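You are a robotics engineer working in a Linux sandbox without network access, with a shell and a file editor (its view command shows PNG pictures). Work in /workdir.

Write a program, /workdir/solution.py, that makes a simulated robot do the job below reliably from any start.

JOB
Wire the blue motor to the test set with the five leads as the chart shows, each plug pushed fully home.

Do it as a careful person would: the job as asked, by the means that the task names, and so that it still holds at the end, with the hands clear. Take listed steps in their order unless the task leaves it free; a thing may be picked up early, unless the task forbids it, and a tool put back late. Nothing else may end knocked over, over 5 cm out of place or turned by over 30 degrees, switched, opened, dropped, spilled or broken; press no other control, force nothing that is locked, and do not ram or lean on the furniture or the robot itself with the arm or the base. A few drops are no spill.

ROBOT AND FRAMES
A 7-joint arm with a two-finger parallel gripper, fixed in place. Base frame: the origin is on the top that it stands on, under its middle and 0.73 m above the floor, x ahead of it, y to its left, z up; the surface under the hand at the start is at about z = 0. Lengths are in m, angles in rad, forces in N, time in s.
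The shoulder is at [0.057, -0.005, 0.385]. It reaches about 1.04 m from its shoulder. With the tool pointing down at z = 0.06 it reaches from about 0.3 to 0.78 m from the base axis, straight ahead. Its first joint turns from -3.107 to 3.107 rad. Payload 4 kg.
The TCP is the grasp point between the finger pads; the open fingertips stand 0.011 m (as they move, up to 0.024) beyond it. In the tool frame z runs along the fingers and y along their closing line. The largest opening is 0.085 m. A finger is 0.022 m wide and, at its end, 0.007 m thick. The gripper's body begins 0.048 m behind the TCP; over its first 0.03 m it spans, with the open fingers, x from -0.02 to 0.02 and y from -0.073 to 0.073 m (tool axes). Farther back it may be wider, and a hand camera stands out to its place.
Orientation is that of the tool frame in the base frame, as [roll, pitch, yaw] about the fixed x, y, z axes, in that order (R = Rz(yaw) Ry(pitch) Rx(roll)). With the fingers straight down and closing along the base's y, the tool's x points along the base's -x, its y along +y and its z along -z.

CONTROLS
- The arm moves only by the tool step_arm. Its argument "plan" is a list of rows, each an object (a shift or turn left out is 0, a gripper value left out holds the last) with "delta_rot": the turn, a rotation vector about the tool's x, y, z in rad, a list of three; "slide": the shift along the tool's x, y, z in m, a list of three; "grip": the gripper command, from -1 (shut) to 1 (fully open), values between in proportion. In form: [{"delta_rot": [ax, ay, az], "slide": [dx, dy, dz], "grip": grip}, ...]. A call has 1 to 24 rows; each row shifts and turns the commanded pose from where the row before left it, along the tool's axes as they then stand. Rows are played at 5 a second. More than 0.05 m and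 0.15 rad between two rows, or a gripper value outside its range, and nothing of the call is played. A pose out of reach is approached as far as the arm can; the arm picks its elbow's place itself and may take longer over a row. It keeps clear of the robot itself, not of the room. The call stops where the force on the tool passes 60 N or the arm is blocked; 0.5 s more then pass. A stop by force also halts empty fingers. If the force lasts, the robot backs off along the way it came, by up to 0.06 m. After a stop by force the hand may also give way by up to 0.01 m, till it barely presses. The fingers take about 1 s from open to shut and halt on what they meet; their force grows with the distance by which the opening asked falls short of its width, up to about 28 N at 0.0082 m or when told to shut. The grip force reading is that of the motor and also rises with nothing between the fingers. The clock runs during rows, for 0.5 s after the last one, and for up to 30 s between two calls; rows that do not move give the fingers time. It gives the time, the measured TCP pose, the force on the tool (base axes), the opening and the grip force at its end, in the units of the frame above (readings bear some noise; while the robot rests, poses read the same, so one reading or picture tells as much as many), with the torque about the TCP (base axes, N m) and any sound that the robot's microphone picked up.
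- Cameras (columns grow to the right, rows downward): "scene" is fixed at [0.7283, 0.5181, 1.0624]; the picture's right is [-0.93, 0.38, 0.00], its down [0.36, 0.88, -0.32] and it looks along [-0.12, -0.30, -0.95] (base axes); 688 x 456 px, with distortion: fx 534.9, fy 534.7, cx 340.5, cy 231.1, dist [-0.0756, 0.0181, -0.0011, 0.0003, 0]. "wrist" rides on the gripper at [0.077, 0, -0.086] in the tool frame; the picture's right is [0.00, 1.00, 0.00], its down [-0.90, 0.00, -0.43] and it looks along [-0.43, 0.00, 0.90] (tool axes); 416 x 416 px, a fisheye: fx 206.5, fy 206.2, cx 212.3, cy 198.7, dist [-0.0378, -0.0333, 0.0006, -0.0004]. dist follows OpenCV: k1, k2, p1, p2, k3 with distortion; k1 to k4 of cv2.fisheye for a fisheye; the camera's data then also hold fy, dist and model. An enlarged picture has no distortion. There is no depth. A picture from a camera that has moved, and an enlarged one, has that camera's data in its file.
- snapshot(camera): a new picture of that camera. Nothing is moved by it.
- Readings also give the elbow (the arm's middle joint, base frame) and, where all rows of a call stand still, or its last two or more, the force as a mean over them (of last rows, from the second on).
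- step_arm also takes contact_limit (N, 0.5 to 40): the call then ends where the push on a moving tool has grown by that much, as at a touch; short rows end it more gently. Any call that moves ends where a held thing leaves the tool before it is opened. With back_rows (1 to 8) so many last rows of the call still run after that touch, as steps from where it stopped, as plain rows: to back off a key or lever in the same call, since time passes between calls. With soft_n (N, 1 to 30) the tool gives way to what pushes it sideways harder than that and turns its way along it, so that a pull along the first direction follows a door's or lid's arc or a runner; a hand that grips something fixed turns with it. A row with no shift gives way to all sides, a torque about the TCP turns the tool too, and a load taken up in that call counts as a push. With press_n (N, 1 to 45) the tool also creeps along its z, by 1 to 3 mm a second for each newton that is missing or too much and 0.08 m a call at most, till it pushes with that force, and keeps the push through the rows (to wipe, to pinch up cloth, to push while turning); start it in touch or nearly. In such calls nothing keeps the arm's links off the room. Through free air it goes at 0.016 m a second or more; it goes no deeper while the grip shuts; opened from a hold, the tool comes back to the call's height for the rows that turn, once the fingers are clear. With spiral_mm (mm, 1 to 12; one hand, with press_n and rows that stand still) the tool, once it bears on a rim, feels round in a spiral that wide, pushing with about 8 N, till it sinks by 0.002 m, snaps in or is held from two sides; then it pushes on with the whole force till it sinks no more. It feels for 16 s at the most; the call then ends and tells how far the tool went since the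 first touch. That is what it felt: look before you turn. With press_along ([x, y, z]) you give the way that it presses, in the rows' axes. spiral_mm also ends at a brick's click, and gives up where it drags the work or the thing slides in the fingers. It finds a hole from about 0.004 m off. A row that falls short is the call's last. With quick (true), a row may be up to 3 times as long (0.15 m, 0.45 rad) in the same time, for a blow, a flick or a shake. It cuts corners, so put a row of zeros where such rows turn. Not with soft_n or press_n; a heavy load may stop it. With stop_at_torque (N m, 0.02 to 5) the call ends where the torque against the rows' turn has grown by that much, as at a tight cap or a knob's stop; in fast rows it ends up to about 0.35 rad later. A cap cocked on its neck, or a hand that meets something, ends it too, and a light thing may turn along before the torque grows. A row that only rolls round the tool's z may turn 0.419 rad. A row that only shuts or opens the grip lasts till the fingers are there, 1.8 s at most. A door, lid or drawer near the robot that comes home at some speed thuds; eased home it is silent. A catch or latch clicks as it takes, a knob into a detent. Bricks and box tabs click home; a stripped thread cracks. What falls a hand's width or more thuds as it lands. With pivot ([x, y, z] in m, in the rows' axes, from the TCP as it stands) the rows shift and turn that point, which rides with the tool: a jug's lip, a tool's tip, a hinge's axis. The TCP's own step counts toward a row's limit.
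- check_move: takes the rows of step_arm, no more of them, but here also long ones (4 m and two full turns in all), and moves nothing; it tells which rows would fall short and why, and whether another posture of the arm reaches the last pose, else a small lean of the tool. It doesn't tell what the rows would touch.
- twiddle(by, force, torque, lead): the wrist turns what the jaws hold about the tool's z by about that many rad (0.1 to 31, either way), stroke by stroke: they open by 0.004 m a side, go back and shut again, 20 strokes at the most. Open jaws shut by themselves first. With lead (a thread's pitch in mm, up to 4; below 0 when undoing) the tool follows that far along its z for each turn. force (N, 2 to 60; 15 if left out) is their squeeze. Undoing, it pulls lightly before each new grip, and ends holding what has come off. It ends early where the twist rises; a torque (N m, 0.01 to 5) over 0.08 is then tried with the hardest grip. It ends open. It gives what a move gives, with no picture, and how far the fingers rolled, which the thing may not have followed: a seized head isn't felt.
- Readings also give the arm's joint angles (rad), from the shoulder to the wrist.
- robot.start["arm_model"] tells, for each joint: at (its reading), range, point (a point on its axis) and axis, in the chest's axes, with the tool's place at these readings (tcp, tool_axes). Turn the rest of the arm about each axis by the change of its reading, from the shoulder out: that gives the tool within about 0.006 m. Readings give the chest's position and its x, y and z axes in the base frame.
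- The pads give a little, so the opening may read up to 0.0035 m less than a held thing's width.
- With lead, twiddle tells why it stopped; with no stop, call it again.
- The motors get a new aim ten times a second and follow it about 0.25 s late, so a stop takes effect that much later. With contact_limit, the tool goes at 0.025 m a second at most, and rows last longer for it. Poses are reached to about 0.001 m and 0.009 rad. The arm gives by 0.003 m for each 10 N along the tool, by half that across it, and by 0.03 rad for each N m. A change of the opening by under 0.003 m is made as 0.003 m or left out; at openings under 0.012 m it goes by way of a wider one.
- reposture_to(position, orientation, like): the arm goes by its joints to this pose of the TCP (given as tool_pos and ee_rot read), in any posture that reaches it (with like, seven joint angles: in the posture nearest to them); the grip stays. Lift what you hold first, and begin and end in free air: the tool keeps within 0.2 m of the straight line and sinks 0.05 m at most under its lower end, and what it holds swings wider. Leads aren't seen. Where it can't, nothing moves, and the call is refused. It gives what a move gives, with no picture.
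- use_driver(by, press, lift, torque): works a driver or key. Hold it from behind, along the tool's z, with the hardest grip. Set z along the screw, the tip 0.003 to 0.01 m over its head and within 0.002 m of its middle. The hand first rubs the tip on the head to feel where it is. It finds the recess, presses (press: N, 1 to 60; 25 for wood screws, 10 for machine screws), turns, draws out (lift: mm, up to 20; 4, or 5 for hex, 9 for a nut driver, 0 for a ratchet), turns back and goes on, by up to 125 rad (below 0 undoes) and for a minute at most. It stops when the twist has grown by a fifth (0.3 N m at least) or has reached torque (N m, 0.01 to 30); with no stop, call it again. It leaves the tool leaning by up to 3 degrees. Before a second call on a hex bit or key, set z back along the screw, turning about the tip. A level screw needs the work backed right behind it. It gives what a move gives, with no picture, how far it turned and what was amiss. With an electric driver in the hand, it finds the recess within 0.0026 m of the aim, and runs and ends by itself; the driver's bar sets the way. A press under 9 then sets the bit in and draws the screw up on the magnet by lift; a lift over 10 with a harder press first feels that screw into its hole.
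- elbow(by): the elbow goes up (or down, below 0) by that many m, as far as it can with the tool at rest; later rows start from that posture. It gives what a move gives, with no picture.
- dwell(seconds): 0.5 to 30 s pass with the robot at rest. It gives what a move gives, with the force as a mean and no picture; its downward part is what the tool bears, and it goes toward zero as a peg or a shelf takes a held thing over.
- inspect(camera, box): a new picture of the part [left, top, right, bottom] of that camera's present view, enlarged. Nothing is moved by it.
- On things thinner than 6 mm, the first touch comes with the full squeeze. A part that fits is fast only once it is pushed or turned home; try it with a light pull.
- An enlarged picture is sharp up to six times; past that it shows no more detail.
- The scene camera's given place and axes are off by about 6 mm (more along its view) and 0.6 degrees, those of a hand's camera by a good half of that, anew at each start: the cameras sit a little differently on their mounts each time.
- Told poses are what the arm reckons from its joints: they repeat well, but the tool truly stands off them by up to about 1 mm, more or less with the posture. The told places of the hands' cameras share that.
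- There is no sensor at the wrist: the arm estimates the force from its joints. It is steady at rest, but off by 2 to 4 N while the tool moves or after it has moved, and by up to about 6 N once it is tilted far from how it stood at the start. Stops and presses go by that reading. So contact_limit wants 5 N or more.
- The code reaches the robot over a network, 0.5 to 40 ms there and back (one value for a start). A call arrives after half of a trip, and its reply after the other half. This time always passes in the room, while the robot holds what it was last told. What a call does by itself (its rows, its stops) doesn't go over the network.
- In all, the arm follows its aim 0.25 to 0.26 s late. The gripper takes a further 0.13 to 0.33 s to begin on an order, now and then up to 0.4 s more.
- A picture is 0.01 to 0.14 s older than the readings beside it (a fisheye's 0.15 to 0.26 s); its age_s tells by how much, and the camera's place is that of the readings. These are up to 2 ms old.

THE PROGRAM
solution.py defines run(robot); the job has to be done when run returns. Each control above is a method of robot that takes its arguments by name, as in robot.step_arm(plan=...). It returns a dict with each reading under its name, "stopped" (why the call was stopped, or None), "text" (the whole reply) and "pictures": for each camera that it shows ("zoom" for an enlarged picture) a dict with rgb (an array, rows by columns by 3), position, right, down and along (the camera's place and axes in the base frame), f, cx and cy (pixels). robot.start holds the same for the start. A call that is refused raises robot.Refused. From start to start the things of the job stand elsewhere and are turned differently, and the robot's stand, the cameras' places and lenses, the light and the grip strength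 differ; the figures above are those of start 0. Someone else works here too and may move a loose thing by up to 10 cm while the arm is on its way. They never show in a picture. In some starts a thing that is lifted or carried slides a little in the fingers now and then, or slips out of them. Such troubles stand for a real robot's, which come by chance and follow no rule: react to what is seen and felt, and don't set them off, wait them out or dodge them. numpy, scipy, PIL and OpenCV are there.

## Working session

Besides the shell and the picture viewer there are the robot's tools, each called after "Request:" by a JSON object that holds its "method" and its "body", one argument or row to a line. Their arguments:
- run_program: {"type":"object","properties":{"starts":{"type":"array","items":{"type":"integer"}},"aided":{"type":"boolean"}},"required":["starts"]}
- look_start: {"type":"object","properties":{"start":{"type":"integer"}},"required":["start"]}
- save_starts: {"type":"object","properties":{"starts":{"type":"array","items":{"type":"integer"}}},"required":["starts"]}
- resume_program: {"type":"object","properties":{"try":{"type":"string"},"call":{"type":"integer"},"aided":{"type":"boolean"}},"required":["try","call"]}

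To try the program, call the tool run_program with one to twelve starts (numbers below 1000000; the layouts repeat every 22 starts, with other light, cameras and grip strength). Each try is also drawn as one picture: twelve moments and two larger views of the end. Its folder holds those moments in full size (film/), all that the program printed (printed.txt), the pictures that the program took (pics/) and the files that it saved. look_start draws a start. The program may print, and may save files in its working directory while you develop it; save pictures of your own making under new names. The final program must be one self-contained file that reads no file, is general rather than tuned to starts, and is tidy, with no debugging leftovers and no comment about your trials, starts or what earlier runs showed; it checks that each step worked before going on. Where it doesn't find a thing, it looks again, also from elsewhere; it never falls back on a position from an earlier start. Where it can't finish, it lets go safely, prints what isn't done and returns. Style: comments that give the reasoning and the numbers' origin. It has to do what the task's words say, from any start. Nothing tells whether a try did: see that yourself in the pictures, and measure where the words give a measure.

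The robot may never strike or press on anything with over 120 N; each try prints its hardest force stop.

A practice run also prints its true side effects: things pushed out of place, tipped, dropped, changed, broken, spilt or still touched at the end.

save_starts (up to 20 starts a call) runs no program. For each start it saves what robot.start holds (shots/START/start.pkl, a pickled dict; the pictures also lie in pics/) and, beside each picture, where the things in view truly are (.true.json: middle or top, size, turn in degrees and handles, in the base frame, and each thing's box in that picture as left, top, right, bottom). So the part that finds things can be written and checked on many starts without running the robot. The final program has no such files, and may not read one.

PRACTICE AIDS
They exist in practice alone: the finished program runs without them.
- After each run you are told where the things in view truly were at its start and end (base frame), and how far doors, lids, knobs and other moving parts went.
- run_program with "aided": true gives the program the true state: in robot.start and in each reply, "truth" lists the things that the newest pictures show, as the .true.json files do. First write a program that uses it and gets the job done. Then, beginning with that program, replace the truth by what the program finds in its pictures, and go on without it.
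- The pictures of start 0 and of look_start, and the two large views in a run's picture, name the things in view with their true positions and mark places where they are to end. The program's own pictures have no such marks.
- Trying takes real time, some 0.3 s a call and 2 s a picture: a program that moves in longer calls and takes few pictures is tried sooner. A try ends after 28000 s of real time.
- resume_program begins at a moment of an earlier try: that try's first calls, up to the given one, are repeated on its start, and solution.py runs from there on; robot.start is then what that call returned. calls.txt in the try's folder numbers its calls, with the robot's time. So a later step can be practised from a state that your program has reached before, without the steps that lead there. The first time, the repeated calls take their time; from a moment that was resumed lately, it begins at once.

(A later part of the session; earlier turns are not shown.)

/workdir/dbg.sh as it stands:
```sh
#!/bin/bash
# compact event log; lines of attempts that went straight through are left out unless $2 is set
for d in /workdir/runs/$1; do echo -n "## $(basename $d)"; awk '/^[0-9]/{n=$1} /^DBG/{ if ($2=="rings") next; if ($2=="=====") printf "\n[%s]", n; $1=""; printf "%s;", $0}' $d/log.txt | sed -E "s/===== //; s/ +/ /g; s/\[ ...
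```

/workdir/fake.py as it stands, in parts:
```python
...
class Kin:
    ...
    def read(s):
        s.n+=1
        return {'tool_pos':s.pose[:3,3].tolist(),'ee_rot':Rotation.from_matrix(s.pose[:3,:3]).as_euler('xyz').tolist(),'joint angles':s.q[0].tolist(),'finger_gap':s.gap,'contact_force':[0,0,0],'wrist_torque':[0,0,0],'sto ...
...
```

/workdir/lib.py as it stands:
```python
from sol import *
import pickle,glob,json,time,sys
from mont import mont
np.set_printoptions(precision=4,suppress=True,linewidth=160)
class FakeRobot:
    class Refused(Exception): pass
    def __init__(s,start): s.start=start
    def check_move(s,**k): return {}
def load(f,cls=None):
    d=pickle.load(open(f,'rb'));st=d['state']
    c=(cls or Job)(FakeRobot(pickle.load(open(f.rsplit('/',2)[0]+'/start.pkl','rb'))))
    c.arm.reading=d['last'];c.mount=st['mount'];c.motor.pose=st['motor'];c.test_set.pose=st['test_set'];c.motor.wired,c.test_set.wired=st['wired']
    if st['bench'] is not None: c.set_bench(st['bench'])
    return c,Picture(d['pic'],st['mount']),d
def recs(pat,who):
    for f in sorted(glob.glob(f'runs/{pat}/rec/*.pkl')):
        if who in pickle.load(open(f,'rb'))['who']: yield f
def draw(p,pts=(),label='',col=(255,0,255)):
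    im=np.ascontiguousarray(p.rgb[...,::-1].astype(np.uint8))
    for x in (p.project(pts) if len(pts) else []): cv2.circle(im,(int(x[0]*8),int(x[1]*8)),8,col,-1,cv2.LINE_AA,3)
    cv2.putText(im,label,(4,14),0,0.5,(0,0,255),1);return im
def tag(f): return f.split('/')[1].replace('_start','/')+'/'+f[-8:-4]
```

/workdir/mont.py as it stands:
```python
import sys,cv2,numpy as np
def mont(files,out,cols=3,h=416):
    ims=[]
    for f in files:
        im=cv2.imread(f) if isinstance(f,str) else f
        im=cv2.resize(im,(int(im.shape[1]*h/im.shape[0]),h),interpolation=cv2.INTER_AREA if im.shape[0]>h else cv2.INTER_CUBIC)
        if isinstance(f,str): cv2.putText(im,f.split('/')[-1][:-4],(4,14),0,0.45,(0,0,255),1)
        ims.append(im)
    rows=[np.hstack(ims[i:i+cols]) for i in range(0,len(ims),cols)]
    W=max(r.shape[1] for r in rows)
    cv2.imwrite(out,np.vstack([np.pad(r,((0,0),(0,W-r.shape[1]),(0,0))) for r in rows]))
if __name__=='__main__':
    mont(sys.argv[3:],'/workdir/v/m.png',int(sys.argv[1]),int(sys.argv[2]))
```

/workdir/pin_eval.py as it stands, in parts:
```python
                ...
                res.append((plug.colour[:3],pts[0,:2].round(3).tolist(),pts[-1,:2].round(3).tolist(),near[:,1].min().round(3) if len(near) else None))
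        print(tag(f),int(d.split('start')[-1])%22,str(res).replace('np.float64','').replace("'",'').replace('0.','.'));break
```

Request:
{"method": "run_program", "body": {
  "starts": [76,29,54,30,26,27,36,91,94,97,99,100],
  "aided": true
}}

```text
start 76: the program ran to its end; ended at 1833 s after 1316 calls; force stops 0; side effects: te blue lead a on the floor; te blue lead b on the floor; picture: runs/030_start76/film.png
truly, at the start (base frame, m): red test lead middle [0.62, 0.329, 0.004]; red plug middle [0.927, 0.304, 0.006], turned 81.0 degrees; red plug middle [0.315, 0.371, 0.006], turned 69.0 degrees; black test lead middle [0.481, 0.227, 0.002]; black plug middle [0.786, 0.277, 0.006], turned 70.0 degrees; black plug middle [0.175, 0.176, 0.006], turned 80.0 degrees; yellow test lead middle [0.491, 0.432, 0.002]; yellow plug middle [0.801, 0.436, 0.006], turned 63.0 degrees; yellow plug middle [0.182, 0.428, 0.006], turned 58.0 degrees; blue test lead middle [0.552, 0.35, 0.002]; blue plug middle [0.858, 0.371, 0.006], turned -87.0 degrees; blue plug middle [0.244, 0.338, 0.006], turned 66.0 degrees; green test lead middle [0.451, 0.333, 0.004]; green plug middle [0.754, 0.386, 0.007], turned -169.0 degrees; green plug middle [0.146, 0.29, 0.006], turned 96.0 degrees; blue motor middle [0.376, 0.194, 0.069], turned -175.0 degrees
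truly, at the end (base frame, m): red test lead middle [0.622, 0.328, 0.002]; red plug middle [0.928, 0.304, 0.006], turned -70.0 degrees; black test lead middle [0.516, 0.252, 0.091]; black plug middle [0.697, 0.196, 0.081], turned 98.0 degrees; black plug middle [0.363, 0.217, 0.149], turned -84.0 degrees; yellow test lead middle [0.486, 0.249, 0.097]; yellow plug middle [0.658, 0.191, 0.081], turned 99.0 degrees; yellow plug middle [0.401, 0.221, 0.149], turned -84.0 degrees; blue test lead middle [0.333, 0.536, -0.725]; blue plug middle [0.381, 0.651, -0.723], turned 105.0 degrees; blue plug middle [0.566, 0.538, -0.724], turned 97.0 degrees; green test lead middle [0.409, 0.249, 0.107]; green plug middle [0.347, 0.18, 0.149], turned 140.0 degrees; green plug middle [0.579, 0.18, 0.081], turned -67.0 degrees; blue motor middle [0.384, 0.2, 0.069], turned -175.0 degrees; motor test set middle [0.663, 0.153, 0.035], turned -172.0 degrees

start 29: the program ran to its end; ended at 1096 s after 775 calls; force stops 0; side effects: none; picture: runs/030_start29/film.png
truly, at the start (base frame, m): red test lead middle [0.451, 0.414, 0.002]; red plug middle [0.757, 0.432, 0.006], turned 85.0 degrees; red plug middle [0.145, 0.396, 0.006], turned 67.0 degrees; black test lead middle [0.365, 0.294, 0.002]; black plug middle [0.673, 0.325, 0.006], turned 67.0 degrees; yellow test lead middle [0.486, 0.382, 0.005]; yellow plug middle [0.783, 0.37, 0.006], turned 85.0 degrees; yellow plug middle [0.203, 0.464, 0.006], turned -108.0 degrees; blue test lead middle [0.315, 0.355, 0.002]; blue plug middle [0.624, 0.361, 0.006], turned 51.0 degrees; blue plug middle [0.005, 0.348, 0.006], turned 77.0 degrees; green test lead middle [0.343, 0.432, 0.002]; green plug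 middle [0.652, 0.449, 0.006], turned 77.0 degrees; green plug middle [0.035, 0.414, 0.006], turned 84.0 degrees; wiring chart middle [0.686, -0.011, 0.133], turned -176.0 degrees; motor test set middle [0.55, 0.208, 0.035], turned -174.0 degrees
truly, at the end (base frame, m): red test lead middle [0.437, 0.318, 0.109]; red plug middle [0.626, 0.254, 0.081], turned 96.0 degrees; red plug middle [0.31, 0.242, 0.149], turned -59.0 degrees; black test lead middle [0.417, 0.321, 0.107]; black plug middle [0.586, 0.25, 0.081], turned 139.0 degrees; black plug middle [0.252, 0.276, 0.149], turned -133.0 degrees; yellow test lead middle [0.398, 0.33, 0.099]; yellow plug middle [0.546, 0.246, 0.081], turned 95.0 degrees; yellow plug middle [0.29, 0.277, 0.149], turned -59.0 degrees; blue test lead middle [0.388, 0.305, 0.107]; blue plug middle [0.507, 0.242, 0.081], turned 96.0 degrees; blue plug middle [0.272, 0.241, 0.149], turned -59.0 degrees; green test lead middle [0.32, 0.321, 0.105]; green plug middle [0.467, 0.238, 0.081], turned 111.0 degrees; green plug middle [0.234, 0.24, 0.149], turned -43.0 degrees; motor test set middle [0.55, 0.208, 0.035], turned -174.0 degrees

start 54: the program ran to its end; ended at 1138 s after 784 calls; force stops 0; side effects: none; picture: runs/030_start54/film.png
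truly, at the start (base frame, m): red test lead middle [0.62, 0.329, 0.004]; red plug middle [0.927, 0.304, 0.006], turned 81.0 degrees; red plug middle [0.315, 0.371, 0.006], turned 69.0 degrees; black test lead middle [0.481, 0.227, 0.002]; black plug middle [0.786, 0.277, 0.006], turned 70.0 degrees; black plug middle [0.175, 0.176, 0.006], turned 80.0 degrees; yellow test lead middle [0.491, 0.432, 0.002]; yellow plug middle [0.801, 0.436, 0.006], turned 63.0 degrees; yellow plug middle [0.182, 0.428, 0.006], turned 58.0 degrees; blue test lead middle [0.552, 0.35, 0.002]; blue plug middle [0.858, 0.371, 0.006], turned -87.0 degrees; blue plug middle [0.244, 0.338, 0.006], turned 66.0 degrees; green test lead middle [0.451, 0.333, 0.004]; green plug middle [0.754, 0.386, 0.007], turned -169.0 degrees; green plug middle [0.146, 0.29, 0.006], turned 96.0 degrees; blue motor middle [0.376, 0.194, 0.069], turned -175.0 degrees
truly, at the end (base frame, m): red test lead middle [0.574, 0.265, 0.104]; red plug middle [0.737, 0.202, 0.081], turned 99.0 degrees; red plug middle [0.423, 0.185, 0.149], turned -127.0 degrees; black test lead middle [0.554, 0.262, 0.1]; black plug middle [0.362, 0.212, 0.151], turned 53.0 degrees; black plug middle [0.697, 0.196, 0.081], turned -82.0 degrees; yellow test lead middle [0.514, 0.277, 0.093]; yellow plug middle [0.658, 0.191, 0.081], turned 98.0 degrees; yellow plug middle [0.399, 0.217, 0.15], turned -82.0 degrees; blue test lead middle [0.494, 0.272, 0.119]; blue plug middle [0.618, 0.185, 0.081], turned 113.0 degrees; blue plug middle [0.385, 0.179, 0.149], turned -126.0 degrees; green test lead middle [0.456, 0.266, 0.117]; green plug middle [0.578, 0.18, 0.081], turned 114.0 degrees; green plug middle [0.348, 0.174, 0.149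], turned -80.0 degrees; motor test set middle [0.663, 0.153, 0.035], turned -172.0 degrees

start 30: the program ran to its end; ended at 2155 s after 1311 calls; force stops 0; side effects: none; picture: runs/030_start30/film.png
truly, at the start (base frame, m): red test lead middle [0.519, 0.247, 0.003]; red plug middle [0.828, 0.26, 0.006], turned 86.0 degrees; red plug middle [0.212, 0.265, 0.007], turned 164.0 degrees; black test lead middle [0.538, 0.164, 0.003]; black plug middle [0.847, 0.159, 0.006], turned 82.0 degrees; black plug middle [0.229, 0.167, 0.006], turned 9.0 degrees; yellow test lead middle [0.603, 0.323, 0.002]; yellow plug middle [0.912, 0.314, 0.006], turned 61.0 degrees; yellow plug middle [0.293, 0.331, 0.006], turned 56.0 degrees; blue test lead middle [0.494, 0.182, 0.002]; blue plug middle [0.796, 0.214, 0.006], turned 94.0 degrees; blue plug middle [0.192, 0.136, 0.006], turned -80.0 degrees; green test lead middle [0.413, 0.256, 0.003]; green plug middle [0.717, 0.293, 0.006], turned 96.0 degrees; green plug middle [0.108, 0.235, 0.006], turned 94.0 degrees; wiring chart middle [0.605, -0.193, 0.133], turned -173.0 degrees
truly, at the end (base frame, m): red test lead middle [0.613, 0.22, 0.018]; red plug middle [0.843, 0.253, 0.007], turned 179.0 degrees; red plug middle [0.362, 0.17, 0.012], turned -154.0 degrees; black test lead middle [0.501, 0.147, 0.096]; black plug middle [0.687, 0.09, 0.081], turned 103.0 degrees; black plug middle [0.358, 0.092, 0.149], turned -71.0 degrees; yellow test lead middle [0.518, 0.154, 0.087]; yellow plug middle [0.648, 0.081, 0.081], turned 104.0 degrees; blue test lead middle [0.471, 0.143, 0.096]; blue plug middle [0.609, 0.072, 0.081], turned 129.0 degrees; blue plug middle [0.38, 0.058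, 0.149], turned -85.0 degrees; green test lead middle [0.464, 0.132, 0.114]; green plug middle [0.57, 0.062, 0.081], turned 131.0 degrees; green plug middle [0.343, 0.055, 0.149], turned -90.0 degrees; motor test set middle [0.657, 0.044, 0.035], turned -167.0 degrees

start 26: the program ran to its end; ended at 824 s after 606 calls; force stops 0; side effects: none; picture: runs/030_start26/film.png
truly, at the start (base frame, m): red test lead middle [0.573, 0.286, 0.003]; red plug middle [0.88, 0.258, 0.006], turned 64.0 degrees; red plug middle [0.275, 0.353, 0.006], turned 73.0 degrees; black test lead middle [0.586, 0.328, 0.002]; black plug middle [0.885, 0.363, 0.006], turned 78.0 degrees; black plug middle [0.286, 0.292, 0.006], turned -33.0 degrees; yellow test lead middle [0.487, 0.433, 0.002]; yellow plug middle [0.796, 0.429, 0.006], turned 62.0 degrees; yellow plug middle [0.177, 0.437, 0.006], turned 57.0 degrees; blue test lead middle [0.494, 0.321, 0.005]; blue plug middle [0.797, 0.315, 0.006], turned -100.0 degrees; blue plug middle [0.19, 0.339, 0.006], turned 77.0 degrees; green test lead middle [0.49, 0.402, 0.002]; green plug middle [0.8, 0.4, 0.006], turned 76.0 degrees; green plug middle [0.181, 0.402, 0.006], turned 78.0 degrees; blue motor middle [0.381, 0.143, 0.069], turned -163.0 degrees
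truly, at the end (base frame, m): red test lead middle [0.528, 0.239, 0.123]; red plug middle [0.735, 0.2, 0.081], turned 129.0 degrees; red plug middle [0.423, 0.138, 0.149], turned -103.0 degrees; black test lead middle [0.509, 0.245, 0.1]; black plug middle [0.695, 0.204, 0.081], turned 85.0 degrees; black plug middle [0.358, 0.155, 0.149], turned -73.0 degrees; yellow test lead middle [0.488, 0.255, 0.107]; yellow plug middle [0.656, 0.209, 0.081], turned 84.0 degrees; yellow plug middle [0.394, 0.166, 0.149], turned -72.0 degrees; blue test lead middle [0.479, 0.25, 0.103]; blue plug middle [0.616, 0.213, 0.081], turned 128.0 degrees; blue plug middle [0.387, 0.126, 0.149], turned -88.0 degrees; green test lead middle [0.425, 0.234, 0.098]; green plug middle [0.576, 0.218, 0.081], turned 84.0 degrees; green plug middle [0.35, 0.115, 0.149], turned -57.0 degrees; motor test set middle [0.651, 0.171, 0.035], turned 174.0 degrees

start 27: the program ran to its end; ended at 833 s after 578 calls; force stops 0; side effects: none; picture: runs/030_start27/film.png
truly, at the start (base frame, m): red test lead middle [0.601, -0.034, 0.003]; red plug middle [0.81, -0.262, 0.006], turned -60.0 degrees; red plug middle [0.395, 0.198, 0.007], turned 127.0 degrees; black test lead middle [0.489, -0.033, 0.003]; black plug middle [0.718, -0.24, 0.006], turned 42.0 degrees; black plug middle [0.263, 0.178, 0.006], turned -126.0 degrees; yellow test lead middle [0.672, -0.024, 0.002]; yellow plug middle [0.869, -0.263, 0.006], turned 22.0 degrees; yellow plug middle [0.474, 0.213, 0.006], turned -4.0 degrees; blue test lead middle [0.581, -0.128, 0.002]; blue plug middle [0.769, -0.365, 0.006], turned -73.0 degrees; blue plug middle [0.407, 0.115, 0.006], turned 44.0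 degrees; green test lead middle [0.546, 0.054, 0.002]; green plug middle [0.788, -0.139, 0.007], turned 145.0 degrees; green plug middle [0.312, 0.255, 0.006], turned 39.0 degrees; blue motor middle [0.344, -0.05, 0.069], turned 144.0 degrees
truly, at the end (base frame, m): red test lead middle [0.518, -0.114, 0.115]; red plug middle [0.616, -0.29, 0.081], turned 114.0 degrees; red plug middle [0.365, -0.086, 0.15], turned -142.0 degrees; black test lead middle [0.488, -0.083, 0.109]; black plug middle [0.591, -0.259, 0.081], turned 38.0 degrees; black plug middle [0.34, -0.024, 0.149], turned -112.0 degrees; yellow test lead middle [0.51, -0.078, 0.092]; yellow plug middle [0.566, -0.228, 0.081], turned 25.0 degrees; yellow plug middle [0.371, -0.046, 0.149], turned -126.0 degrees; blue test lead middle [0.485, -0.072, 0.094]; blue plug middle [0.541, -0.196, 0.081], turned 38.0 degrees; blue plug middle [0.334, -0.064, 0.149], turned -156.0 degrees; green test lead middle [0.435, -0.032, 0.097]; green plug middle [0.516, -0.165, 0.081], turned 38.0 degrees; green plug middle [0.304, -0.042, 0.149], turned -81.0 degrees; motor test set middle [0.536, -0.251, 0.035], turned 128.0 degrees

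start 36: the program ran to its end; ended at 1002 s after 713 calls; force stops 0; side effects: none; picture: runs/030_start36/film.png
truly, at the start (base frame, m): red test lead middle [0.528, 0.313, 0.002]; red plug middle [0.838, 0.322, 0.006], turned 52.0 degrees; red plug middle [0.219, 0.307, 0.006], turned 22.0 degrees; black test lead middle [0.508, 0.241, 0.002]; black plug middle [0.817, 0.233, 0.006], turned 60.0 degrees; black plug middle [0.199, 0.249, 0.006], turned 69.0 degrees; yellow test lead middle [0.482, 0.379, 0.002]; yellow plug middle [0.792, 0.387, 0.006], turned 64.0 degrees; yellow plug middle [0.173, 0.369, 0.006], turned 59.0 degrees; blue test lead middle [0.375, 0.285, 0.002]; blue plug middle [0.685, 0.274, 0.006], turned 56.0 degrees; blue plug middle [0.066, 0.294, 0.006], turned 76.0 degrees; green test lead middle [0.411, 0.336, 0.002]; green plug middle [0.721, 0.345, 0.006], turned 78.0 degrees; green plug middle [0.102, 0.325, 0.006], turned 80.0 degrees; blue motor middle [0.316, 0.148, 0.069], turned 176.0 degrees
truly, at the end (base frame, m): red test lead middle [0.5, 0.226, 0.135]; red plug middle [0.677, 0.149, 0.081], turned 78.0 degrees; red plug middle [0.353, 0.129, 0.149], turned -79.0 degrees; black test lead middle [0.445, 0.232, 0.124]; black plug middle [0.638, 0.158, 0.081], turned 77.0 degrees; black plug middle [0.299, 0.168, 0.149], turned -20.0 degrees; yellow test lead middle [0.456, 0.249, 0.105]; yellow plug middle [0.599, 0.167, 0.081], turned 77.0 degrees; yellow plug middle [0.337, 0.165, 0.149], turned -79.0 degrees; blue test lead middle [0.418, 0.101, 0.115]; blue plug middle [0.56, 0.175, 0.081], turned 78.0 degrees; blue plug middle [0.315, 0.131, 0.149], turned -34.0 degrees; green test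 lead middle [0.37, 0.241, 0.107]; green plug middle [0.521, 0.184, 0.081], turned 78.0 degrees; green plug middle [0.277, 0.133, 0.149], turned -64.0 degrees; motor test set middle [0.591, 0.13, 0.035], turned 168.0 degrees

start 91: the program ran to its end; ended at 932 s after 632 calls; force stops 0; side effects: none; picture: runs/030_start91/film.png
truly, at the start (base frame, m): red test lead middle [0.602, 0.346, 0.003]; red plug middle [0.908, 0.381, 0.006], turned -87.0 degrees; red plug middle [0.295, 0.307, 0.006], turned 91.0 degrees; black test lead middle [0.621, 0.315, 0.002]; black plug middle [0.927, 0.278, 0.006], turned -113.0 degrees; black plug middle [0.316, 0.349, 0.006], turned 106.0 degrees; yellow test lead middle [0.521, 0.476, 0.002]; yellow plug middle [0.83, 0.476, 0.006], turned 63.0 degrees; yellow plug middle [0.211, 0.474, 0.006], turned 58.0 degrees; blue test lead middle [0.493, 0.365, 0.003]; blue plug middle [0.8, 0.354, 0.008], turned 88.0 degrees; blue plug middle [0.183, 0.359, 0.006], turned -88.0 degrees; green test lead middle [0.453, 0.438, 0.002]; green plug middle [0.763, 0.446, 0.006], turned 78.0 degrees; green plug middle [0.144, 0.429, 0.006], turned 80.0 degrees; blue motor middle [0.392, 0.196, 0.069], turned 178.0 degrees
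truly, at the end (base frame, m): red test lead middle [0.557, 0.288, 0.118]; red plug middle [0.748, 0.24, 0.081], turned 112.0 degrees; red plug middle [0.429, 0.178, 0.149], turned -47.0 degrees; black test lead middle [0.522, 0.301, 0.105]; black plug middle [0.709, 0.247, 0.081], turned 82.0 degrees; black plug middle [0.374, 0.216, 0.149], turned -47.0 degrees; yellow test lead middle [0.528, 0.311, 0.117]; yellow plug middle [0.669, 0.253, 0.081], turned 82.0 degrees; yellow plug middle [0.412, 0.215, 0.149], turned -77.0 degrees; blue test lead middle [0.472, 0.295, 0.117]; blue plug middle [0.63, 0.259, 0.081], turned 82.0 degrees; blue plug middle [0.392, 0.179, 0.149], turned -46.0 degrees; green test lead middle [0.436, 0.291, 0.095]; green plug middle [0.59, 0.266, 0.081], turned 82.0 degrees; green plug middle [0.354, 0.181, 0.15], turned -46.0 degrees; motor test set middle [0.663, 0.215, 0.035], turned 171.0 degrees

start 94: the program ran to its end; ended at 1062 s after 723 calls; force stops 0; side effects: none; picture: runs/030_start94/film.png
truly, at the start (base frame, m): red test lead middle [0.563, 0.249, 0.008]; red plug middle [0.871, 0.229, 0.006], turned 90.0 degrees; red plug middle [0.255, 0.264, 0.006], turned -87.0 degrees; black test lead middle [0.627, 0.254, 0.005]; black plug middle [0.935, 0.282, 0.006], turned 90.0 degrees; black plug middle [0.322, 0.199, 0.007], turned -81.0 degrees; yellow test lead middle [0.557, 0.323, 0.002]; yellow plug middle [0.866, 0.308, 0.006], turned 61.0 degrees; yellow plug middle [0.248, 0.337, 0.006], turned 47.0 degrees; blue test lead middle [0.465, 0.235, 0.002]; blue plug middle [0.772, 0.222, 0.006], turned 104.0 degrees; blue plug middle [0.158, 0.247, 0.006], turned 88.0 degrees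; green test lead middle [0.433, 0.294, 0.002]; green plug middle [0.742, 0.295, 0.006], turned 78.0 degrees; green plug middle [0.123, 0.292, 0.006], turned 79.0 degrees; motor test set middle [0.638, 0.072, 0.035], turned 173.0 degrees
truly, at the end (base frame, m): red test lead middle [0.537, 0.156, 0.109]; red plug middle [0.723, 0.099, 0.081], turned -142.0 degrees; red plug middle [0.401, 0.074, 0.149], turned -170.0 degrees; black test lead middle [0.511, 0.164, 0.097]; black plug middle [0.683, 0.105, 0.081], turned -53.0 degrees; black plug middle [0.348, 0.116, 0.149], turned 11.0 degrees; yellow test lead middle [0.535, 0.185, 0.103]; yellow plug middle [0.643, 0.11, 0.081], turned 82.0 degrees; yellow plug middle [0.386, 0.112, 0.149], turned -141.0 degrees; blue test lead middle [0.475, 0.179, 0.101]; blue plug middle [0.604, 0.115, 0.081], turned 83.0 degrees; blue plug middle [0.363, 0.078, 0.149], turned -96.0 degrees; green test lead middle [0.42, 0.171, 0.098]; green plug middle [0.564, 0.12, 0.081], turned -6.0 degrees; green plug middle [0.326, 0.082, 0.149], turned 9.0 degrees; motor test set middle [0.638, 0.072, 0.035], turned 173.0 degrees

start 97: the program ran to its end; ended at 990 s after 689 calls; force stops 0; side effects: none; picture: runs/030_start97/film.png
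truly, at the start (base frame, m): red test lead middle [0.548, 0.294, 0.002]; red plug middle [0.858, 0.288, 0.006], turned 48.0 degrees; red plug middle [0.239, 0.299, 0.006], turned 36.0 degrees; black test lead middle [0.523, 0.232, 0.002]; black plug middle [0.833, 0.229, 0.006], turned 60.0 degrees; black plug middle [0.214, 0.235, 0.006], turned 70.0 degrees; yellow test lead middle [0.554, 0.379, 0.002]; yellow plug middle [0.863, 0.383, 0.006], turned 63.0 degrees; yellow plug middle [0.244, 0.374, 0.006], turned 59.0 degrees; blue test lead middle [0.435, 0.279, 0.002]; blue plug middle [0.744, 0.275, 0.006], turned 57.0 degrees; blue plug middle [0.125, 0.281, 0.006], turned 75.0 degrees; green test lead middle [0.439, 0.328, 0.002]; green plug middle [0.749, 0.325, 0.006], turned 76.0 degrees; green plug middle [0.13, 0.329, 0.006], turned 78.0 degrees; blue motor middle [0.38, 0.135, 0.069], turned -165.0 degrees
truly, at the end (base frame, m): red test lead middle [0.559, 0.191, 0.131]; red plug middle [0.736, 0.178, 0.081], turned -41.0 degrees; red plug middle [0.421, 0.128, 0.149], turned 104.0 degrees; black test lead middle [0.506, 0.216, 0.096]; black plug middle [0.696, 0.175, 0.081], turned 93.0 degrees; black plug middle [0.357, 0.149, 0.149], turned -75.0 degrees; yellow test lead middle [0.505, 0.235, 0.092]; yellow plug middle [0.656, 0.173, 0.081], turned 94.0 degrees; yellow plug middle [0.394, 0.158, 0.149], turned -76.0 degrees; blue test lead middle [0.466, 0.228, 0.112]; blue plug middle [0.617, 0.171, 0.081], turned 93.0 degrees; blue plug middle [0.384, 0.119, 0.149], turned -76.0 degrees; green test lead middle [0.423, 0.216, 0.104]; green plug middle [0.577, 0.168, 0.081], turned 94.0 degrees; green plug middle [0.348, 0.109, 0.15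], turned -59.0 degrees; motor test set middle [0.659, 0.135, 0.035], turned -177.0 degrees

start 99: the program ran to its end; ended at 995 s after 683 calls; force stops 0; side effects: none; picture: runs/030_start99/film.png
truly, at the start (base frame, m): red test lead middle [0.49, 0.207, 0.002]; red plug middle [0.8, 0.212, 0.006], turned 51.0 degrees; red plug middle [0.181, 0.202, 0.006], turned 40.0 degrees; black test lead middle [0.554, 0.25, 0.002]; black plug middle [0.863, 0.263, 0.006], turned 63.0 degrees; black plug middle [0.245, 0.237, 0.006], turned 73.0 degrees; yellow test lead middle [0.478, 0.376, 0.002]; yellow plug middle [0.787, 0.37, 0.006], turned 62.0 degrees; yellow plug middle [0.168, 0.381, 0.006], turned 57.0 degrees; blue test lead middle [0.459, 0.264, 0.002]; blue plug middle [0.768, 0.279, 0.006], turned 61.0 degrees; blue plug middle [0.15, 0.247, 0.006], turned 79.0 degrees; green test lead middle [0.478, 0.341, 0.002]; green plug middle [0.788, 0.336, 0.006], turned 76.0 degrees; green plug middle [0.169, 0.346, 0.006], turned 78.0 degrees; blue motor middle [0.381, 0.107, 0.069], turned 166.0 degrees
truly, at the end (base frame, m): red test lead middle [0.556, 0.184, 0.114]; red plug middle [0.743, 0.137, 0.081], turned 60.0 degrees; red plug middle [0.414, 0.082, 0.149], turned -58.0 degrees; black test lead middle [0.528, 0.193, 0.106]; black plug middle [0.703, 0.137, 0.081], turned 60.0 degrees; black plug middle [0.368, 0.13, 0.149], turned -89.0 degrees; yellow test lead middle [0.541, 0.208, 0.116]; yellow plug middle [0.663, 0.138, 0.081], turned 58.0 degrees; yellow plug middle [0.404, 0.121, 0.149], turned -74.0 degrees; blue test lead middle [0.486, 0.054, 0.108]; blue plug middle [0.623, 0.138, 0.081], turned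 119.0 degrees; blue plug middle [0.377, 0.091, 0.149], turned -59.0 degrees; green test lead middle [0.455, 0.064, 0.115]; green plug middle [0.583, 0.139, 0.081], turned 75.0 degrees; green plug middle [0.34, 0.1, 0.149], turned -60.0 degrees; motor test set middle [0.663, 0.1, 0.035], turned 179.0 degrees

start 100: the program ran to its end; ended at 1019 s after 714 calls; force stops 0; side effects: none; picture: runs/030_start100/film.png
truly, at the start (base frame, m): red test lead middle [0.547, 0.364, 0.002]; red plug middle [0.856, 0.377, 0.006], turned 64.0 degrees; red plug middle [0.237, 0.359, 0.006], turned 57.0 degrees; black test lead middle [0.581, 0.316, 0.003]; black plug middle [0.884, 0.331, 0.006], turned -87.0 degrees; black plug middle [0.278, 0.295, 0.006], turned -71.0 degrees; yellow test lead middle [0.495, 0.436, 0.002]; yellow plug middle [0.804, 0.435, 0.006], turned 63.0 degrees; yellow plug middle [0.185, 0.436, 0.006], turned 55.0 degrees; blue test lead middle [0.459, 0.297, 0.003]; blue plug middle [0.768, 0.322, 0.006], turned -78.0 degrees; blue plug middle [0.15, 0.271, 0.006], turned 87.0 degrees; green test lead middle [0.46, 0.384, 0.002]; green plug middle [0.767, 0.417, 0.006], turned 77.0 degrees; green plug middle [0.15, 0.379, 0.006], turned 65.0 degrees; blue motor middle [0.369, 0.185, 0.069], turned 167.0 degrees
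truly, at the end (base frame, m): red test lead middle [0.523, 0.265, 0.112]; red plug middle [0.717, 0.222, 0.081], turned 98.0 degrees; red plug middle [0.402, 0.16, 0.149], turned -59.0 degrees; black test lead middle [0.501, 0.276, 0.108]; black plug middle [0.677, 0.216, 0.081], turned 98.0 degrees; black plug middle [0.355, 0.208, 0.149], turned -88.0 degrees; yellow test lead middle [0.511, 0.285, 0.102]; yellow plug middle [0.638, 0.21, 0.081], turned 98.0 degrees; yellow plug middle [0.392, 0.199, 0.149], turned -73.0 degrees; blue test lead middle [0.487, 0.271, 0.113]; blue plug middle [0.598, 0.205, 0.081], turned 97.0 degrees; blue plug middle [0.365, 0.169, 0.149], turned -89.0 degrees; green test lead middle [0.449, 0.225, 0.155]; green plug middle [0.558, 0.199, 0.081], turned 98.0 degrees; green plug middle [0.328, 0.177, 0.149], turned -74.0 degrees; motor test set middle [0.643, 0.173, 0.035], turned -172.0 degrees
```

```bash
cd /workdir && ./dbg.sh '030_*' | sed -E 's/ stage[^;]*;//g' | cut -c1-300
```

```text
## 030_start100
[130] black motor; rough[-.39,-.17];
[176] black motor; noroute [(1,0,13,49)]; rough[-.38,-.14]; slip 9.8; slip 8.3; !! the fingers didnt get the lead alone;
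[267] yellow set; over -.3 5.3; hop 1.2; hop -.4; hop 5.2; push T -11.7;
[459] blue set; rough[.11,-.14]; slip 1.5; over -.4 5.6; hop 1.1; hop -.5; hop 5.4; push T -11.6;
[520] blue motor; rough[-.5,-.19];
[590] red set; over .0 5.2; hop 2.3; hop 1.8; hop .9; hop 1.7; hop 5.6; push T -12.8;
[714] END 10 t 1019.1 real 1128;
## 030_start26
[179] yellow set; rough[.19,-.04];
[321] green motor; over 4.9 5.9; hop 1.2; hop .3; hop 6.2; push T -15.6;
[524] red motor; !! the arm stopped: stopped in row 8: the held thing left the tool;
[606] END 10 t 824.2 real 995;
## 030_start27
[274] green set; over 3.4 6.3; hop 1.0; hop .7; hop 5.8; push T -16.2;
[578] END 10 t 832.5 real 980;
## 030_start29
[90] turn 48.0 [.2662 .2568 .1378]; lift 48.0 55.0; set down [11.1,15.2,4.0] .0103;
[129] turn -1.0 [.3021 .1809 .1381];
[131] black set; rough[.13,-.19];
[211] black motor; rough[-.41,-.24];
[240] black motor; rough[-.39,-.19];
[308] turn -49.0 [.302 .1809 .1382]; lift -49.0 55.0; set down [17.1,8.4,-10.8] .0103;
[351] turn -3.0 [.2709 .259 .1383];
[547] blue set; over .3 6.2; hop .4; hop -.5; hop 4.7; push T -11.9;
[690] red motor; rough[-.4,-.12];
[775] END 10 t 1096.4 real 1156;
## 030_start30
[85] black set; rough[.22,-.21]; slip 6.0; !! the fingers didnt get the lead alone;
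[586] red motor; !! there is no way to get at the red plug; afresh; drawn T [-1.7,.1,.1] .0127;
[636] red set; !! the red plug lies under the wired leads;
[701] red set; rough[-.32,-.15];
[752] red set; !! the red plug lies under the wired leads; afresh; drawn T [-1.8,.5,-.7] .0135;
[796] red motor; !! the red plug lies under the wired leads;
[851] red motor; !! the red plug lies under the wired leads; afresh; drawn T [-1.0,.6,-1.0] .0127;
[901] red set; !! the red plug lies under the wired leads;
[966] red set; !! the red plug lies under the wired leads; afresh; drawn T [-1.3,1.0,-.2] .014;
[1010] red motor; !! the red plug lies under the wired leads;
[1022] red set; noroute [(1,0,1000,121)]; !! there is no way to get at the red plug;
[1038] red motor; !! the red plug lies under the wired leads;
[1048] red set; noroute [(1,0,1000,122)]; !! there is no way to get at the red plug;
[1064] red motor; !! the red plug lies under the wired leads;
[1074] red set; noroute [(1,0,1000,121)]; !! there is no way to get at the red plug;
[1115] red set; noroute [(1,0,1000,122)]; !! there is no way to get at the red plug;
[1131] red motor; !! the red plug lies under the wired leads;
[1141] red set; noroute [(1,0,1000,121)]; !! there is no way to get at the red plug;
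[1157] red motor; !! the red plug lies under the wired leads;
[1167] red set; noroute [(1,0,1000,121)]; !! there is no way to get at the red plug;
[1183] red motor; !! the red plug lies under the wired leads;
[1193] red set; noroute [(1,0,1000,122)]; !! there is no way to get at the red plug;
[1208] red motor; !! the red plug lies under the wired leads;
[1218] red set; noroute [(1,0,1000,121)]; !! there is no way to get at the red plug;
[1234] red motor; !! the red plug lies under the wired leads;
[1244] red set; noroute [(1,0,1000,121)]; !! there is no way to get at the red plug;
[1260] red motor; !! the red plug lies under the wired leads;
[1270] red set; noroute [(1,0,1000,122)]; !! there is no way to get at the red plug;
[1285] red motor; !! the red plug lies under the wired leads;
[1295] red set; noroute [(1,0,1000,121)]; !! there is no way to get at the red plug;
[1311] red motor;
[1311] END 8 t 2155.4 real 2319;
## 030_start36
[137] black motor; rough[-.45,-.16]; slip 9.2; slip 8.3; slip 4.4; slip 3.5; slip -6.9; !! the cable keeps drawing the plug out of the pads;
[200] black motor; rough[-.44,-.07];
[227] black motor; rough[-.48,-.11];
[480] blue set; over -.5 5.6; hop .6; hop -.4; hop 5.4; push T -11.8;
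[535] blue motor; rough[-.54,-.13];
[713] END 10 t 1001.9 real 1112;
## 030_start54
[85] turn 48.0 [.3768 .1942 .1378]; lift 48.0 56.0; set down [7.3,4.9,5.6] .0104;
[125] turn -2.0 [.422 .1228 .1376];
[127] black set; !! there is no way to get at the black plug;
[206] black set; !! there is no way to get at the black plug; afresh; drawn T [-.9,.6,-1.7] .0128;
[244] black motor; noroute [(1,0,53,87)]; rough[-.26,-.08]; slip 1.8; over -2.7 7.5; hop 5.7; push T -14.2;
[295] black set; rough[.07,-.1]; slip 1.8; over 5.1 5.2; hop 1.7; hop 1.0; hop 4.6; push T -12.3;
[351] turn -50.0 [.4219 .1227 .1376]; lift -50.0 56.0; set down [14.0,12.1,-10.9] .0104;
[399] turn -3.0 [.383 .1965 .1373];
[784] END 10 t 1138.1 real 1282;
## 030_start76
[86] turn 48.0 [.3765 .1949 .1379]; lift 48.0 55.0; set down [3.4,9.8,7.2] .0104;
[126] turn -1.0 [.4221 .1249 .1378];
[128] black set; !! there is no way to get at the black plug;
[208] black set; rake -.0017 [.06,-.19];
[274] turn -50.0 [.4221 .1247 .1379]; lift -50.0 55.0; set down [2.4,-.9,3.7] .0;
[314] turn -14.0 [.3874 .1764 .1379]; lift -14.0 55.0; set down [16.3,.2,-2.6] .0104;
[359] turn -.0 [.3834 .2011 .138 ];
[459] green set; rough[.1,-.08];
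[498] green set; rough[.12,-.05];
[530] green set; over 5.6 5.9; hop 1.0; hop .7; hop 5.6; push T -16.3;
[581] green motor; !! the green plug lies under the wired leads; afresh; drawn T [-1.0,.5,-.7] .0139;
[727] blue set; !! no loose blue plug is to be seen;
[781] blue motor; !! no loose blue plug is to be seen;
[831] blue set; !! no loose blue plug is to be seen;
[871] blue motor; !! no loose blue plug is to be seen;
[919] blue set; !! no loose blue plug is to be seen;
[960] blue motor; !! no loose blue plug is to be seen;
[1008] blue set; !! no loose blue plug is to be seen;
[1048] blue motor; !! no loose blue plug is to be seen;
[1097] blue set; !! no loose blue plug is to be seen;
[1138] blue motor; !! no loose blue plug is to be seen;
[1186] blue set; !! no loose blue plug is to be seen;
[1227] blue motor; !! no loose blue plug is to be seen;
[1276] blue set; !! no loose blue plug is to be seen;
[1316] blue motor;
[1316] END 6 t 1832.5 real 1518;
## 030_start91
[86] black set; over 5.1 6.5; hop .9; hop .2; hop 4.6; push T -14.9;
[367] blue set; rough[.16,-.17];
[537] red motor; rough[-.36,-.21];
[632] END 10 t 932.3 real 1036;
## 030_start94
[90] black set; over 3.8 6.1; hop .8; hop .5; hop 5.8; push T -12.3;
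[142] black motor; rake -.0002 [-.37,-.17];
[170] black motor; rough[-.38,-.12]; !! the fingers landed on something;
[409] green motor; rough[-.46,-.12];
[483] blue set; rough[.11,-.15];
[606] red set; over 5.0 5.4; hop 2.8; hop 1.4; hop 5.8; push T -13.2;
[660] red motor; over 2.4 6.4; hop .4; hop 5.9; push T -11.7;
[723] END 10 t 1061.6 real 1152;
## 030_start97
[285] green set; over 5.9 6.0; hop 1.1; hop .7; hop 5.5; push T -17.3;
[390] blue set; rough[.12,-.14]; !! the fingers landed on something;
[525] red set; rough[-.07,-.1]; slip 9.4; !! the fingers didnt get the lead alone;
[689] END 10 t 989.9 real 1139;
## 030_start99
[125] black motor; rough[-.46,-.18];
[211] yellow set; over 6.0 5.7; hop 1.2; hop -.0; hop 1.3; hop .6; hop 5.6; push T -12.0;
[362] green motor; !! the arm stopped: stopped in row 6: the held thing left the tool;
[523] red set; rough[.12,-.2];
[595] red motor; rough[-.43,-.2];
[624] red motor; over -.0 3.8; hop .2; hop 5.9; push T -11.6;
[683] END 10 t 995.0 real 1082;
```

```bash
cd /workdir && cat > t.py <<'E'
from lib import *
run=sys.argv[1];col=sys.argv[2];last=None
for f in sorted(glob.glob(f'runs/{run}/rec/*.pkl')):
    d=pickle.load(open(f,'rb'));T=d['truth'] or []
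    if last is None and T: print(T[1]) 
    s=[(t['name'][:8],np.round(t['middle'],4).tolist()) for t in T if (t['name']==col+' plug' and t['middle'][2]>.14) or t['name']=='blue motor']
    z=[(n,m[2]) for n,m in s]
    if z!=last and len(s)>1: print(f[-8:-4],s,d['who'][-40:]);last=z
    last=last or []
E
python t.py 030_start54 black | cut -c1-260 | head -40; cat tops.py
```

```text
{'name': 'red plug', 'centre': [0.927, 0.304, 0.006], 'size': [0.013, 0.013, 0.055], 'yaw': 81.0, 'tilt': 90, 'foot_top_z': [0.0, 0.013]}
# usage: tops.py run call...   first close look's overview after each of these calls, rectified
from rp import *
ims=[];run=sys.argv[1].replace('/','_start')
for a in sys.argv[2:]:
    if '/' in a: run=a.replace('/','_start');continue
    ov=None
    for f in sorted(glob.glob(f'runs/{run}/rec/*.pkl')):
        if int(f[-8:-4])<=int(a): continue
        who=pickle.load(open(f,'rb'))['who']
        if 'overlook' in who: ov=f
        elif ov and 'look_closer' in who: break
    c,p,d=load(ov);c2,p2,_=load(f);mid=c.on_bench(p2.pose[:3,3]-p2.pose[:3,2]*p2.pose[2,3]/p2.pose[2,2])
    g=plane_grid(c.bench@frame((mid[0],-.17,.004)),.16,.18,.0012)[::-1]
    im=np.ascontiguousarray(p.sample(g)[...,::-1].astype(np.uint8))
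    g2=p2.shows(g);im[g2]=p2.sample(g)[...,::-1][g2]
    cv2.putText(im,run[9:]+':'+a,(4,14),0,.5,(0,0,255),1);ims.append(im)
mont(ims,'v/m.png',5,260)Traceback (most recent call last):
  File "/workdir/t.py", line 6, in <module>
    s=[(t['name'][:8],np.round(t['middle'],4).tolist()) for t in T if (t['name']==col+' plug' and t['middle'][2]>.14) or t['name']=='blue motor']
                                                                                                  ~^^^^^^^^^^
KeyError: 'middle'
```

```bash
cd /workdir && cat > zs.py <<'E'
# usage: zs.py run colour : when the truth of a seated motor plug or the motor changes
from lib import *
run=sys.argv[1];col=sys.argv[2];last={}
for f in sorted(glob.glob(f'runs/{run}/rec/*.pkl')):
    d=pickle.load(open(f,'rb'))
    for t in d['truth'] or []:
        if (t['name']==col+' plug' and t['centre'][2]>.14) or t['name']=='blue motor':
            v=(t['centre'],t.get('tilt'),t.get('foot_top_z'))
            if last.get(t['name'])!=v: last[t['name']]=v;print(f[-8:-4],t['name'],v,d['who'][-40:])
E
python zs.py 030_start54 black | cut -c1-200 | tail -14
```

```text
0196 black plug ([0.416, 0.102, 0.224], 1, [0.197, 0.252]) onnect/wire/remeasure/read_rings/enlarge
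0214 black plug ([0.396, 0.118, 0.149], 0, [0.121, 0.176]) e_in/connect/find_plug/overlook/snapshot
0287 black plug ([0.416, 0.103, 0.223], 2, [0.195, 0.251]) onnect/wire/remeasure/read_rings/enlarge
0303 black plug ([0.396, 0.118, 0.151], 1, [0.123, 0.178]) e_in/connect/find_plug/overlook/snapshot
0330 black plug ([0.396, 0.118, 0.151], 0, [0.123, 0.179]) nect/take_aside/regrip/held_pose/enlarge
0336 black plug ([0.396, 0.118, 0.151], 0, [0.124, 0.179]) onnect/wire/remeasure/read_rings/enlarge
0336 black plug ([0.703, 0.168, 0.154], 6, [0.126, 0.183]) onnect/wire/remeasure/read_rings/enlarge
0337 black plug ([0.396, 0.118, 0.151], 0, [0.124, 0.179]) rouble_in/connect/wire/held_pose/enlarge
0337 black plug ([0.703, 0.168, 0.154], 6, [0.126, 0.183]) rouble_in/connect/wire/held_pose/enlarge
0353 black plug ([0.396, 0.118, 0.151], 0, [0.124, 0.179]) work/trouble_in/free_lead/turn_motor
0388 black plug ([0.362, 0.212, 0.151], 0, [0.124, 0.179]) n/swing_motor/find_again/locate/snapshot
0388 blue motor ([0.383, 0.196, 0.069], 0, [0.0, 0.138]) n/swing_motor/find_again/locate/snapshot
0759 black plug ([0.362, 0.212, 0.151], 1, [0.124, 0.179]) onnect/wire/remeasure/read_rings/enlarge
0776 black plug ([0.362, 0.212, 0.151], 0, [0.124, 0.179]) uble_in/check_sockets/read_rings/enlarge
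```

```bash
cd /workdir && awk '/^[0-9]/{n=$1} n>=286 && n<=298' runs/030_start54/log.txt | sed -E 's/ q \[[^]]*\]//; s/ t [0-9.]*//' | cut -c1-250; cat > t.py <<'E'
from lib import *
import collections
# seated heights over all aided runs
H=collections.Counter();odd=[]
for d in sorted(glob.glob('runs/0[123]*_start*')):
    fs=sorted(glob.glob(d+'/rec/*.pkl'))[-14:]
    seen={}
    for f in fs:
        x=pickle.load(open(f,'rb'))
        for t in x['truth'] or []:
            if t['name'].endswith('plug') and t.get('tilt',90)<10 and t['centre'][2]<.16:
                seen[t['name'],t['centre'][2]>.12]=t['centre'][2]
    for k,z in seen.items():
        H[z]+=1
        if z not in (.149,.081): odd.append((d[5:],k[0],z))
print(sorted(H.items()));print(odd)
E
python t.py
```

```text
286 dwel p [0.4304, 0.0929, 0.2461] F [-0.5, 0.7, 1.0] gap 0.0128 _lead/trouble_in/connect/wire/rest 
287 pic zoom f 976.0 onnect/wire/remeasure/read_rings/enlarge
DBG rings ['U2', 'Z1', 'Z2'] [-0.1  0.  -0. ]
288 pic zoom f 862.2 rouble_in/connect/wire/held_pose/enlarge
DBG over -2.7 7.5 [-0.1  0.   2.4]
289 step p [0.4301, 0.0938, 0.1937] F [1.4, -1.3, 1.8] gap 0.0128 in/connect/wire/enter/attempt/play 
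290 step p [0.4018, 0.1138, 0.19] F [1.1, -1.8, 1.6] gap 0.0128 in/connect/wire/enter/attempt/play 
291 step p [0.4093, 0.1082, 0.1909] F [-1.4, -0.8, 1.5] gap 0.0128 /enter/settle_at/move/attempt/play 
292 step p [0.41, 0.1085, 0.1828] F [-1.3, -1.2, 7.3] gap 0.0128 in/connect/wire/enter/attempt/play 
DBG hop 5.7
293 step p [0.4101, 0.108, 0.1686] F [-0.4, -0.7, -7.7] gap 0.0128 onnect/wire/push_home/attempt/play ['heard: snap', 'stopped in row 13: the force on the tool changed by as much as was asked; the co']
DBG push True -14.2
294 step p [0.41, 0.1081, 0.1689] F [-0.4, -0.1, -0.2] gap 0.022 connect/wire/leave_in/open_to/play 
295 step p [0.4304, 0.0935, 0.2028] F [-1.7, -1.9, 0.5] gap 0.022 connect/wire/leave_in/attempt/play 
DBG ===== black test set
296 step p [0.4306, 0.0933, 0.2754] F [-0.2, 0.2, -1.2] gap 0.022 /look_down/go_to/rise/attempt/play 
297 repo p [0.7054, 0.2326, 0.4075] F [-1.3, -1.0, -0.9] gap 0.022 rlook/look_down/go_to/travel/swing ['like [0.0, 0.01, 0.01, -0.01, -0.01, -0.01, -0.0]']
298 repo p [0.7293, 0.3354, 0.2816] F [0.2, 0.0, 0.4] gap 0.022 rlook/look_down/go_to/travel/swing ['like [0.01, 0.0, 0.03, -0.0, -0.03, -0.0, 0.0]']
[(-0.164, 1), (0.081, 275), (0.082, 4), (0.084, 2), (0.149, 281), (0.15, 11), (0.151, 1), (0.153, 2), (0.154, 1), (0.155, 1), (0.156, 2), (0.159, 1)]
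[('013_start20', 'yellow plug', 0.153), ('014_start0', 'green plug', -0.164), ('015_start26', 'blue plug', 0.15), ('015_start27', 'yellow plug', 0.084), ('015_start27', 'blue plug', 0.084), ('015_start33', 'black plug', 0.15), ('017_start28', 'blue plug', 0.082), ('017_start30', 'red plug', 0.156), ('017_start34', 'black plug', 0.15), ('017_start34', 'red plug', 0.156), ('018_start27', 'green plug', 0.15), ('018_start28', 'blue plug', 0.15), ('018_start34', 'black plug', 0.082), ('018_start34', 'blue plug', 0.153), ('021_start31', 'blue plug', 0.155), ('021_start33', 'black plug', 0.15), ('021_start38', 'blue plug', 0.082), ('022_start62', 'green plug', 0.082), ('022_start62', 'blue plug', 0.15), ('026_start54', 'black plug', 0.159), ('027_start29', 'black plug', 0.154), ('030_start27', 'red plug', 0.15), ('030_start54', 'black plug', 0.151), ('030_start54', 'yellow plug', 0.15), ('030_start91', 'green plug', 0.15), ('030_start97', 'green plug', 0.15)]
```

```bash
cd /workdir && cat > t.py <<'E'
from lib import *
import re,collections
rows=[]
for d in sorted(glob.glob('runs/02[1-9]_start*')+glob.glob('runs/03*_start*')):
    try: L=open(d+'/log.txt').read().split('\n')
    except: continue
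    recs_={int(f[-8:-4]):f for f in glob.glob(d+'/rec/*.pkl')};cur=None;ev=[]
    for i,l in enumerate(L):
        m=re.match(r'DBG ===== (\w+) (motor|test set)',l)
        if m: cur=m.groups()
        if 'leave_in/open_to' in l and 'wire/' in l:
            prev=next(x for x in L[i-1::-1] if re.match(r'\d',x));F=eval(re.search(r' F (\[.*?\])',prev).group(1))
            ev.append((int(l.split()[0]),cur,F[2],'snap' in prev,'stopped' in prev))
    T={}
    for n,(col,dev),Fz,snap,stop in ev:
        zs=[]
        for k in sorted(recs_):
            if k>n:
                if k not in T: T[k]=pickle.load(open(recs_[k],'rb'))['truth'] or []
                for t in T[k]:
                    if t['name']==col+' plug' and t['tilt']<10 and abs(t['centre'][2]-(.149 if dev=='motor' else .081))<.004:
                        b=(.149,.121,.176) if dev=='motor' else (.081,.053,.108)
                        zs.append(round(1000*(t['centre'][2]+sum(t['foot_top_z'])-sum(b))/3,1))
                if k>n+140: break
        if zs: rows.append((d[5:],n,col,dev,Fz,snap,stop,zs[0],zs[-1]))
print(len(rows));F=np.array([r[4] for r in rows]);Z=np.array([r[7] for r in rows])
for a,b in ((-99,-10),(-10,-7),(-7,-5),(-5,-3),(-3,0),(0,5),(5,15),(15,99)):
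    k=(F>=a)&(F<b);print(a,b,k.sum(),sorted(collections.Counter(Z[k]).items()))
for r in rows:
    if r[7]>.5 or r[8]>.5: print(r)
E
python t.py | sed 's/np.float64//g' | cut -c1-250
```

```text
278
-99 -10 0 []
-10 -7 5 [((0.0), 2), ((1.0), 1), ((1.7), 1), ((2.0), 1)]
-7 -5 4 [((0.0), 3), ((1.3), 1)]
-5 -3 11 [((0.0), 5), ((0.3), 2), ((0.7), 2), ((1.3), 1), ((1.7), 1)]
-3 0 37 [((0.0), 35), ((1.3), 2)]
0 5 199 [((0.0), 198), ((0.3), 1)]
5 15 11 [((0.0), 11)]
15 99 11 [((0.0), 11)]
('022_start62', 129, 'black', 'test set', 1.7, True, True, 0.0, 0.7)
('022_start62', 353, 'green', 'test set', -9.2, True, True, 1.0, 1.0)
('022_start62', 483, 'blue', 'motor', -1.6, True, True, 1.3, 1.3)
('022_start62', 617, 'blue', 'motor', -1.8, True, True, 1.3, 1.3)
('024_start54', 247, 'black', 'motor', -3.1, True, True, 0.7, 0.0)
('029_start54', 685, 'green', 'motor', -3.2, True, True, 0.7, 0.7)
('030_start27', 562, 'red', 'motor', -4.5, True, True, 1.7, 1.7)
('030_start54', 205, 'black', 'motor', 2.8, True, True, 0.0, 2.7)
('030_start54', 294, 'black', 'motor', -7.7, True, True, 2.0, 2.7)
('030_start54', 502, 'yellow', 'motor', -4.5, True, True, 1.3, 1.0)
('030_start91', 366, 'green', 'motor', -5.4, True, True, 1.3, 1.0)
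('030_start97', 389, 'green', 'motor', -9.6, True, True, 1.7, 1.7)
```

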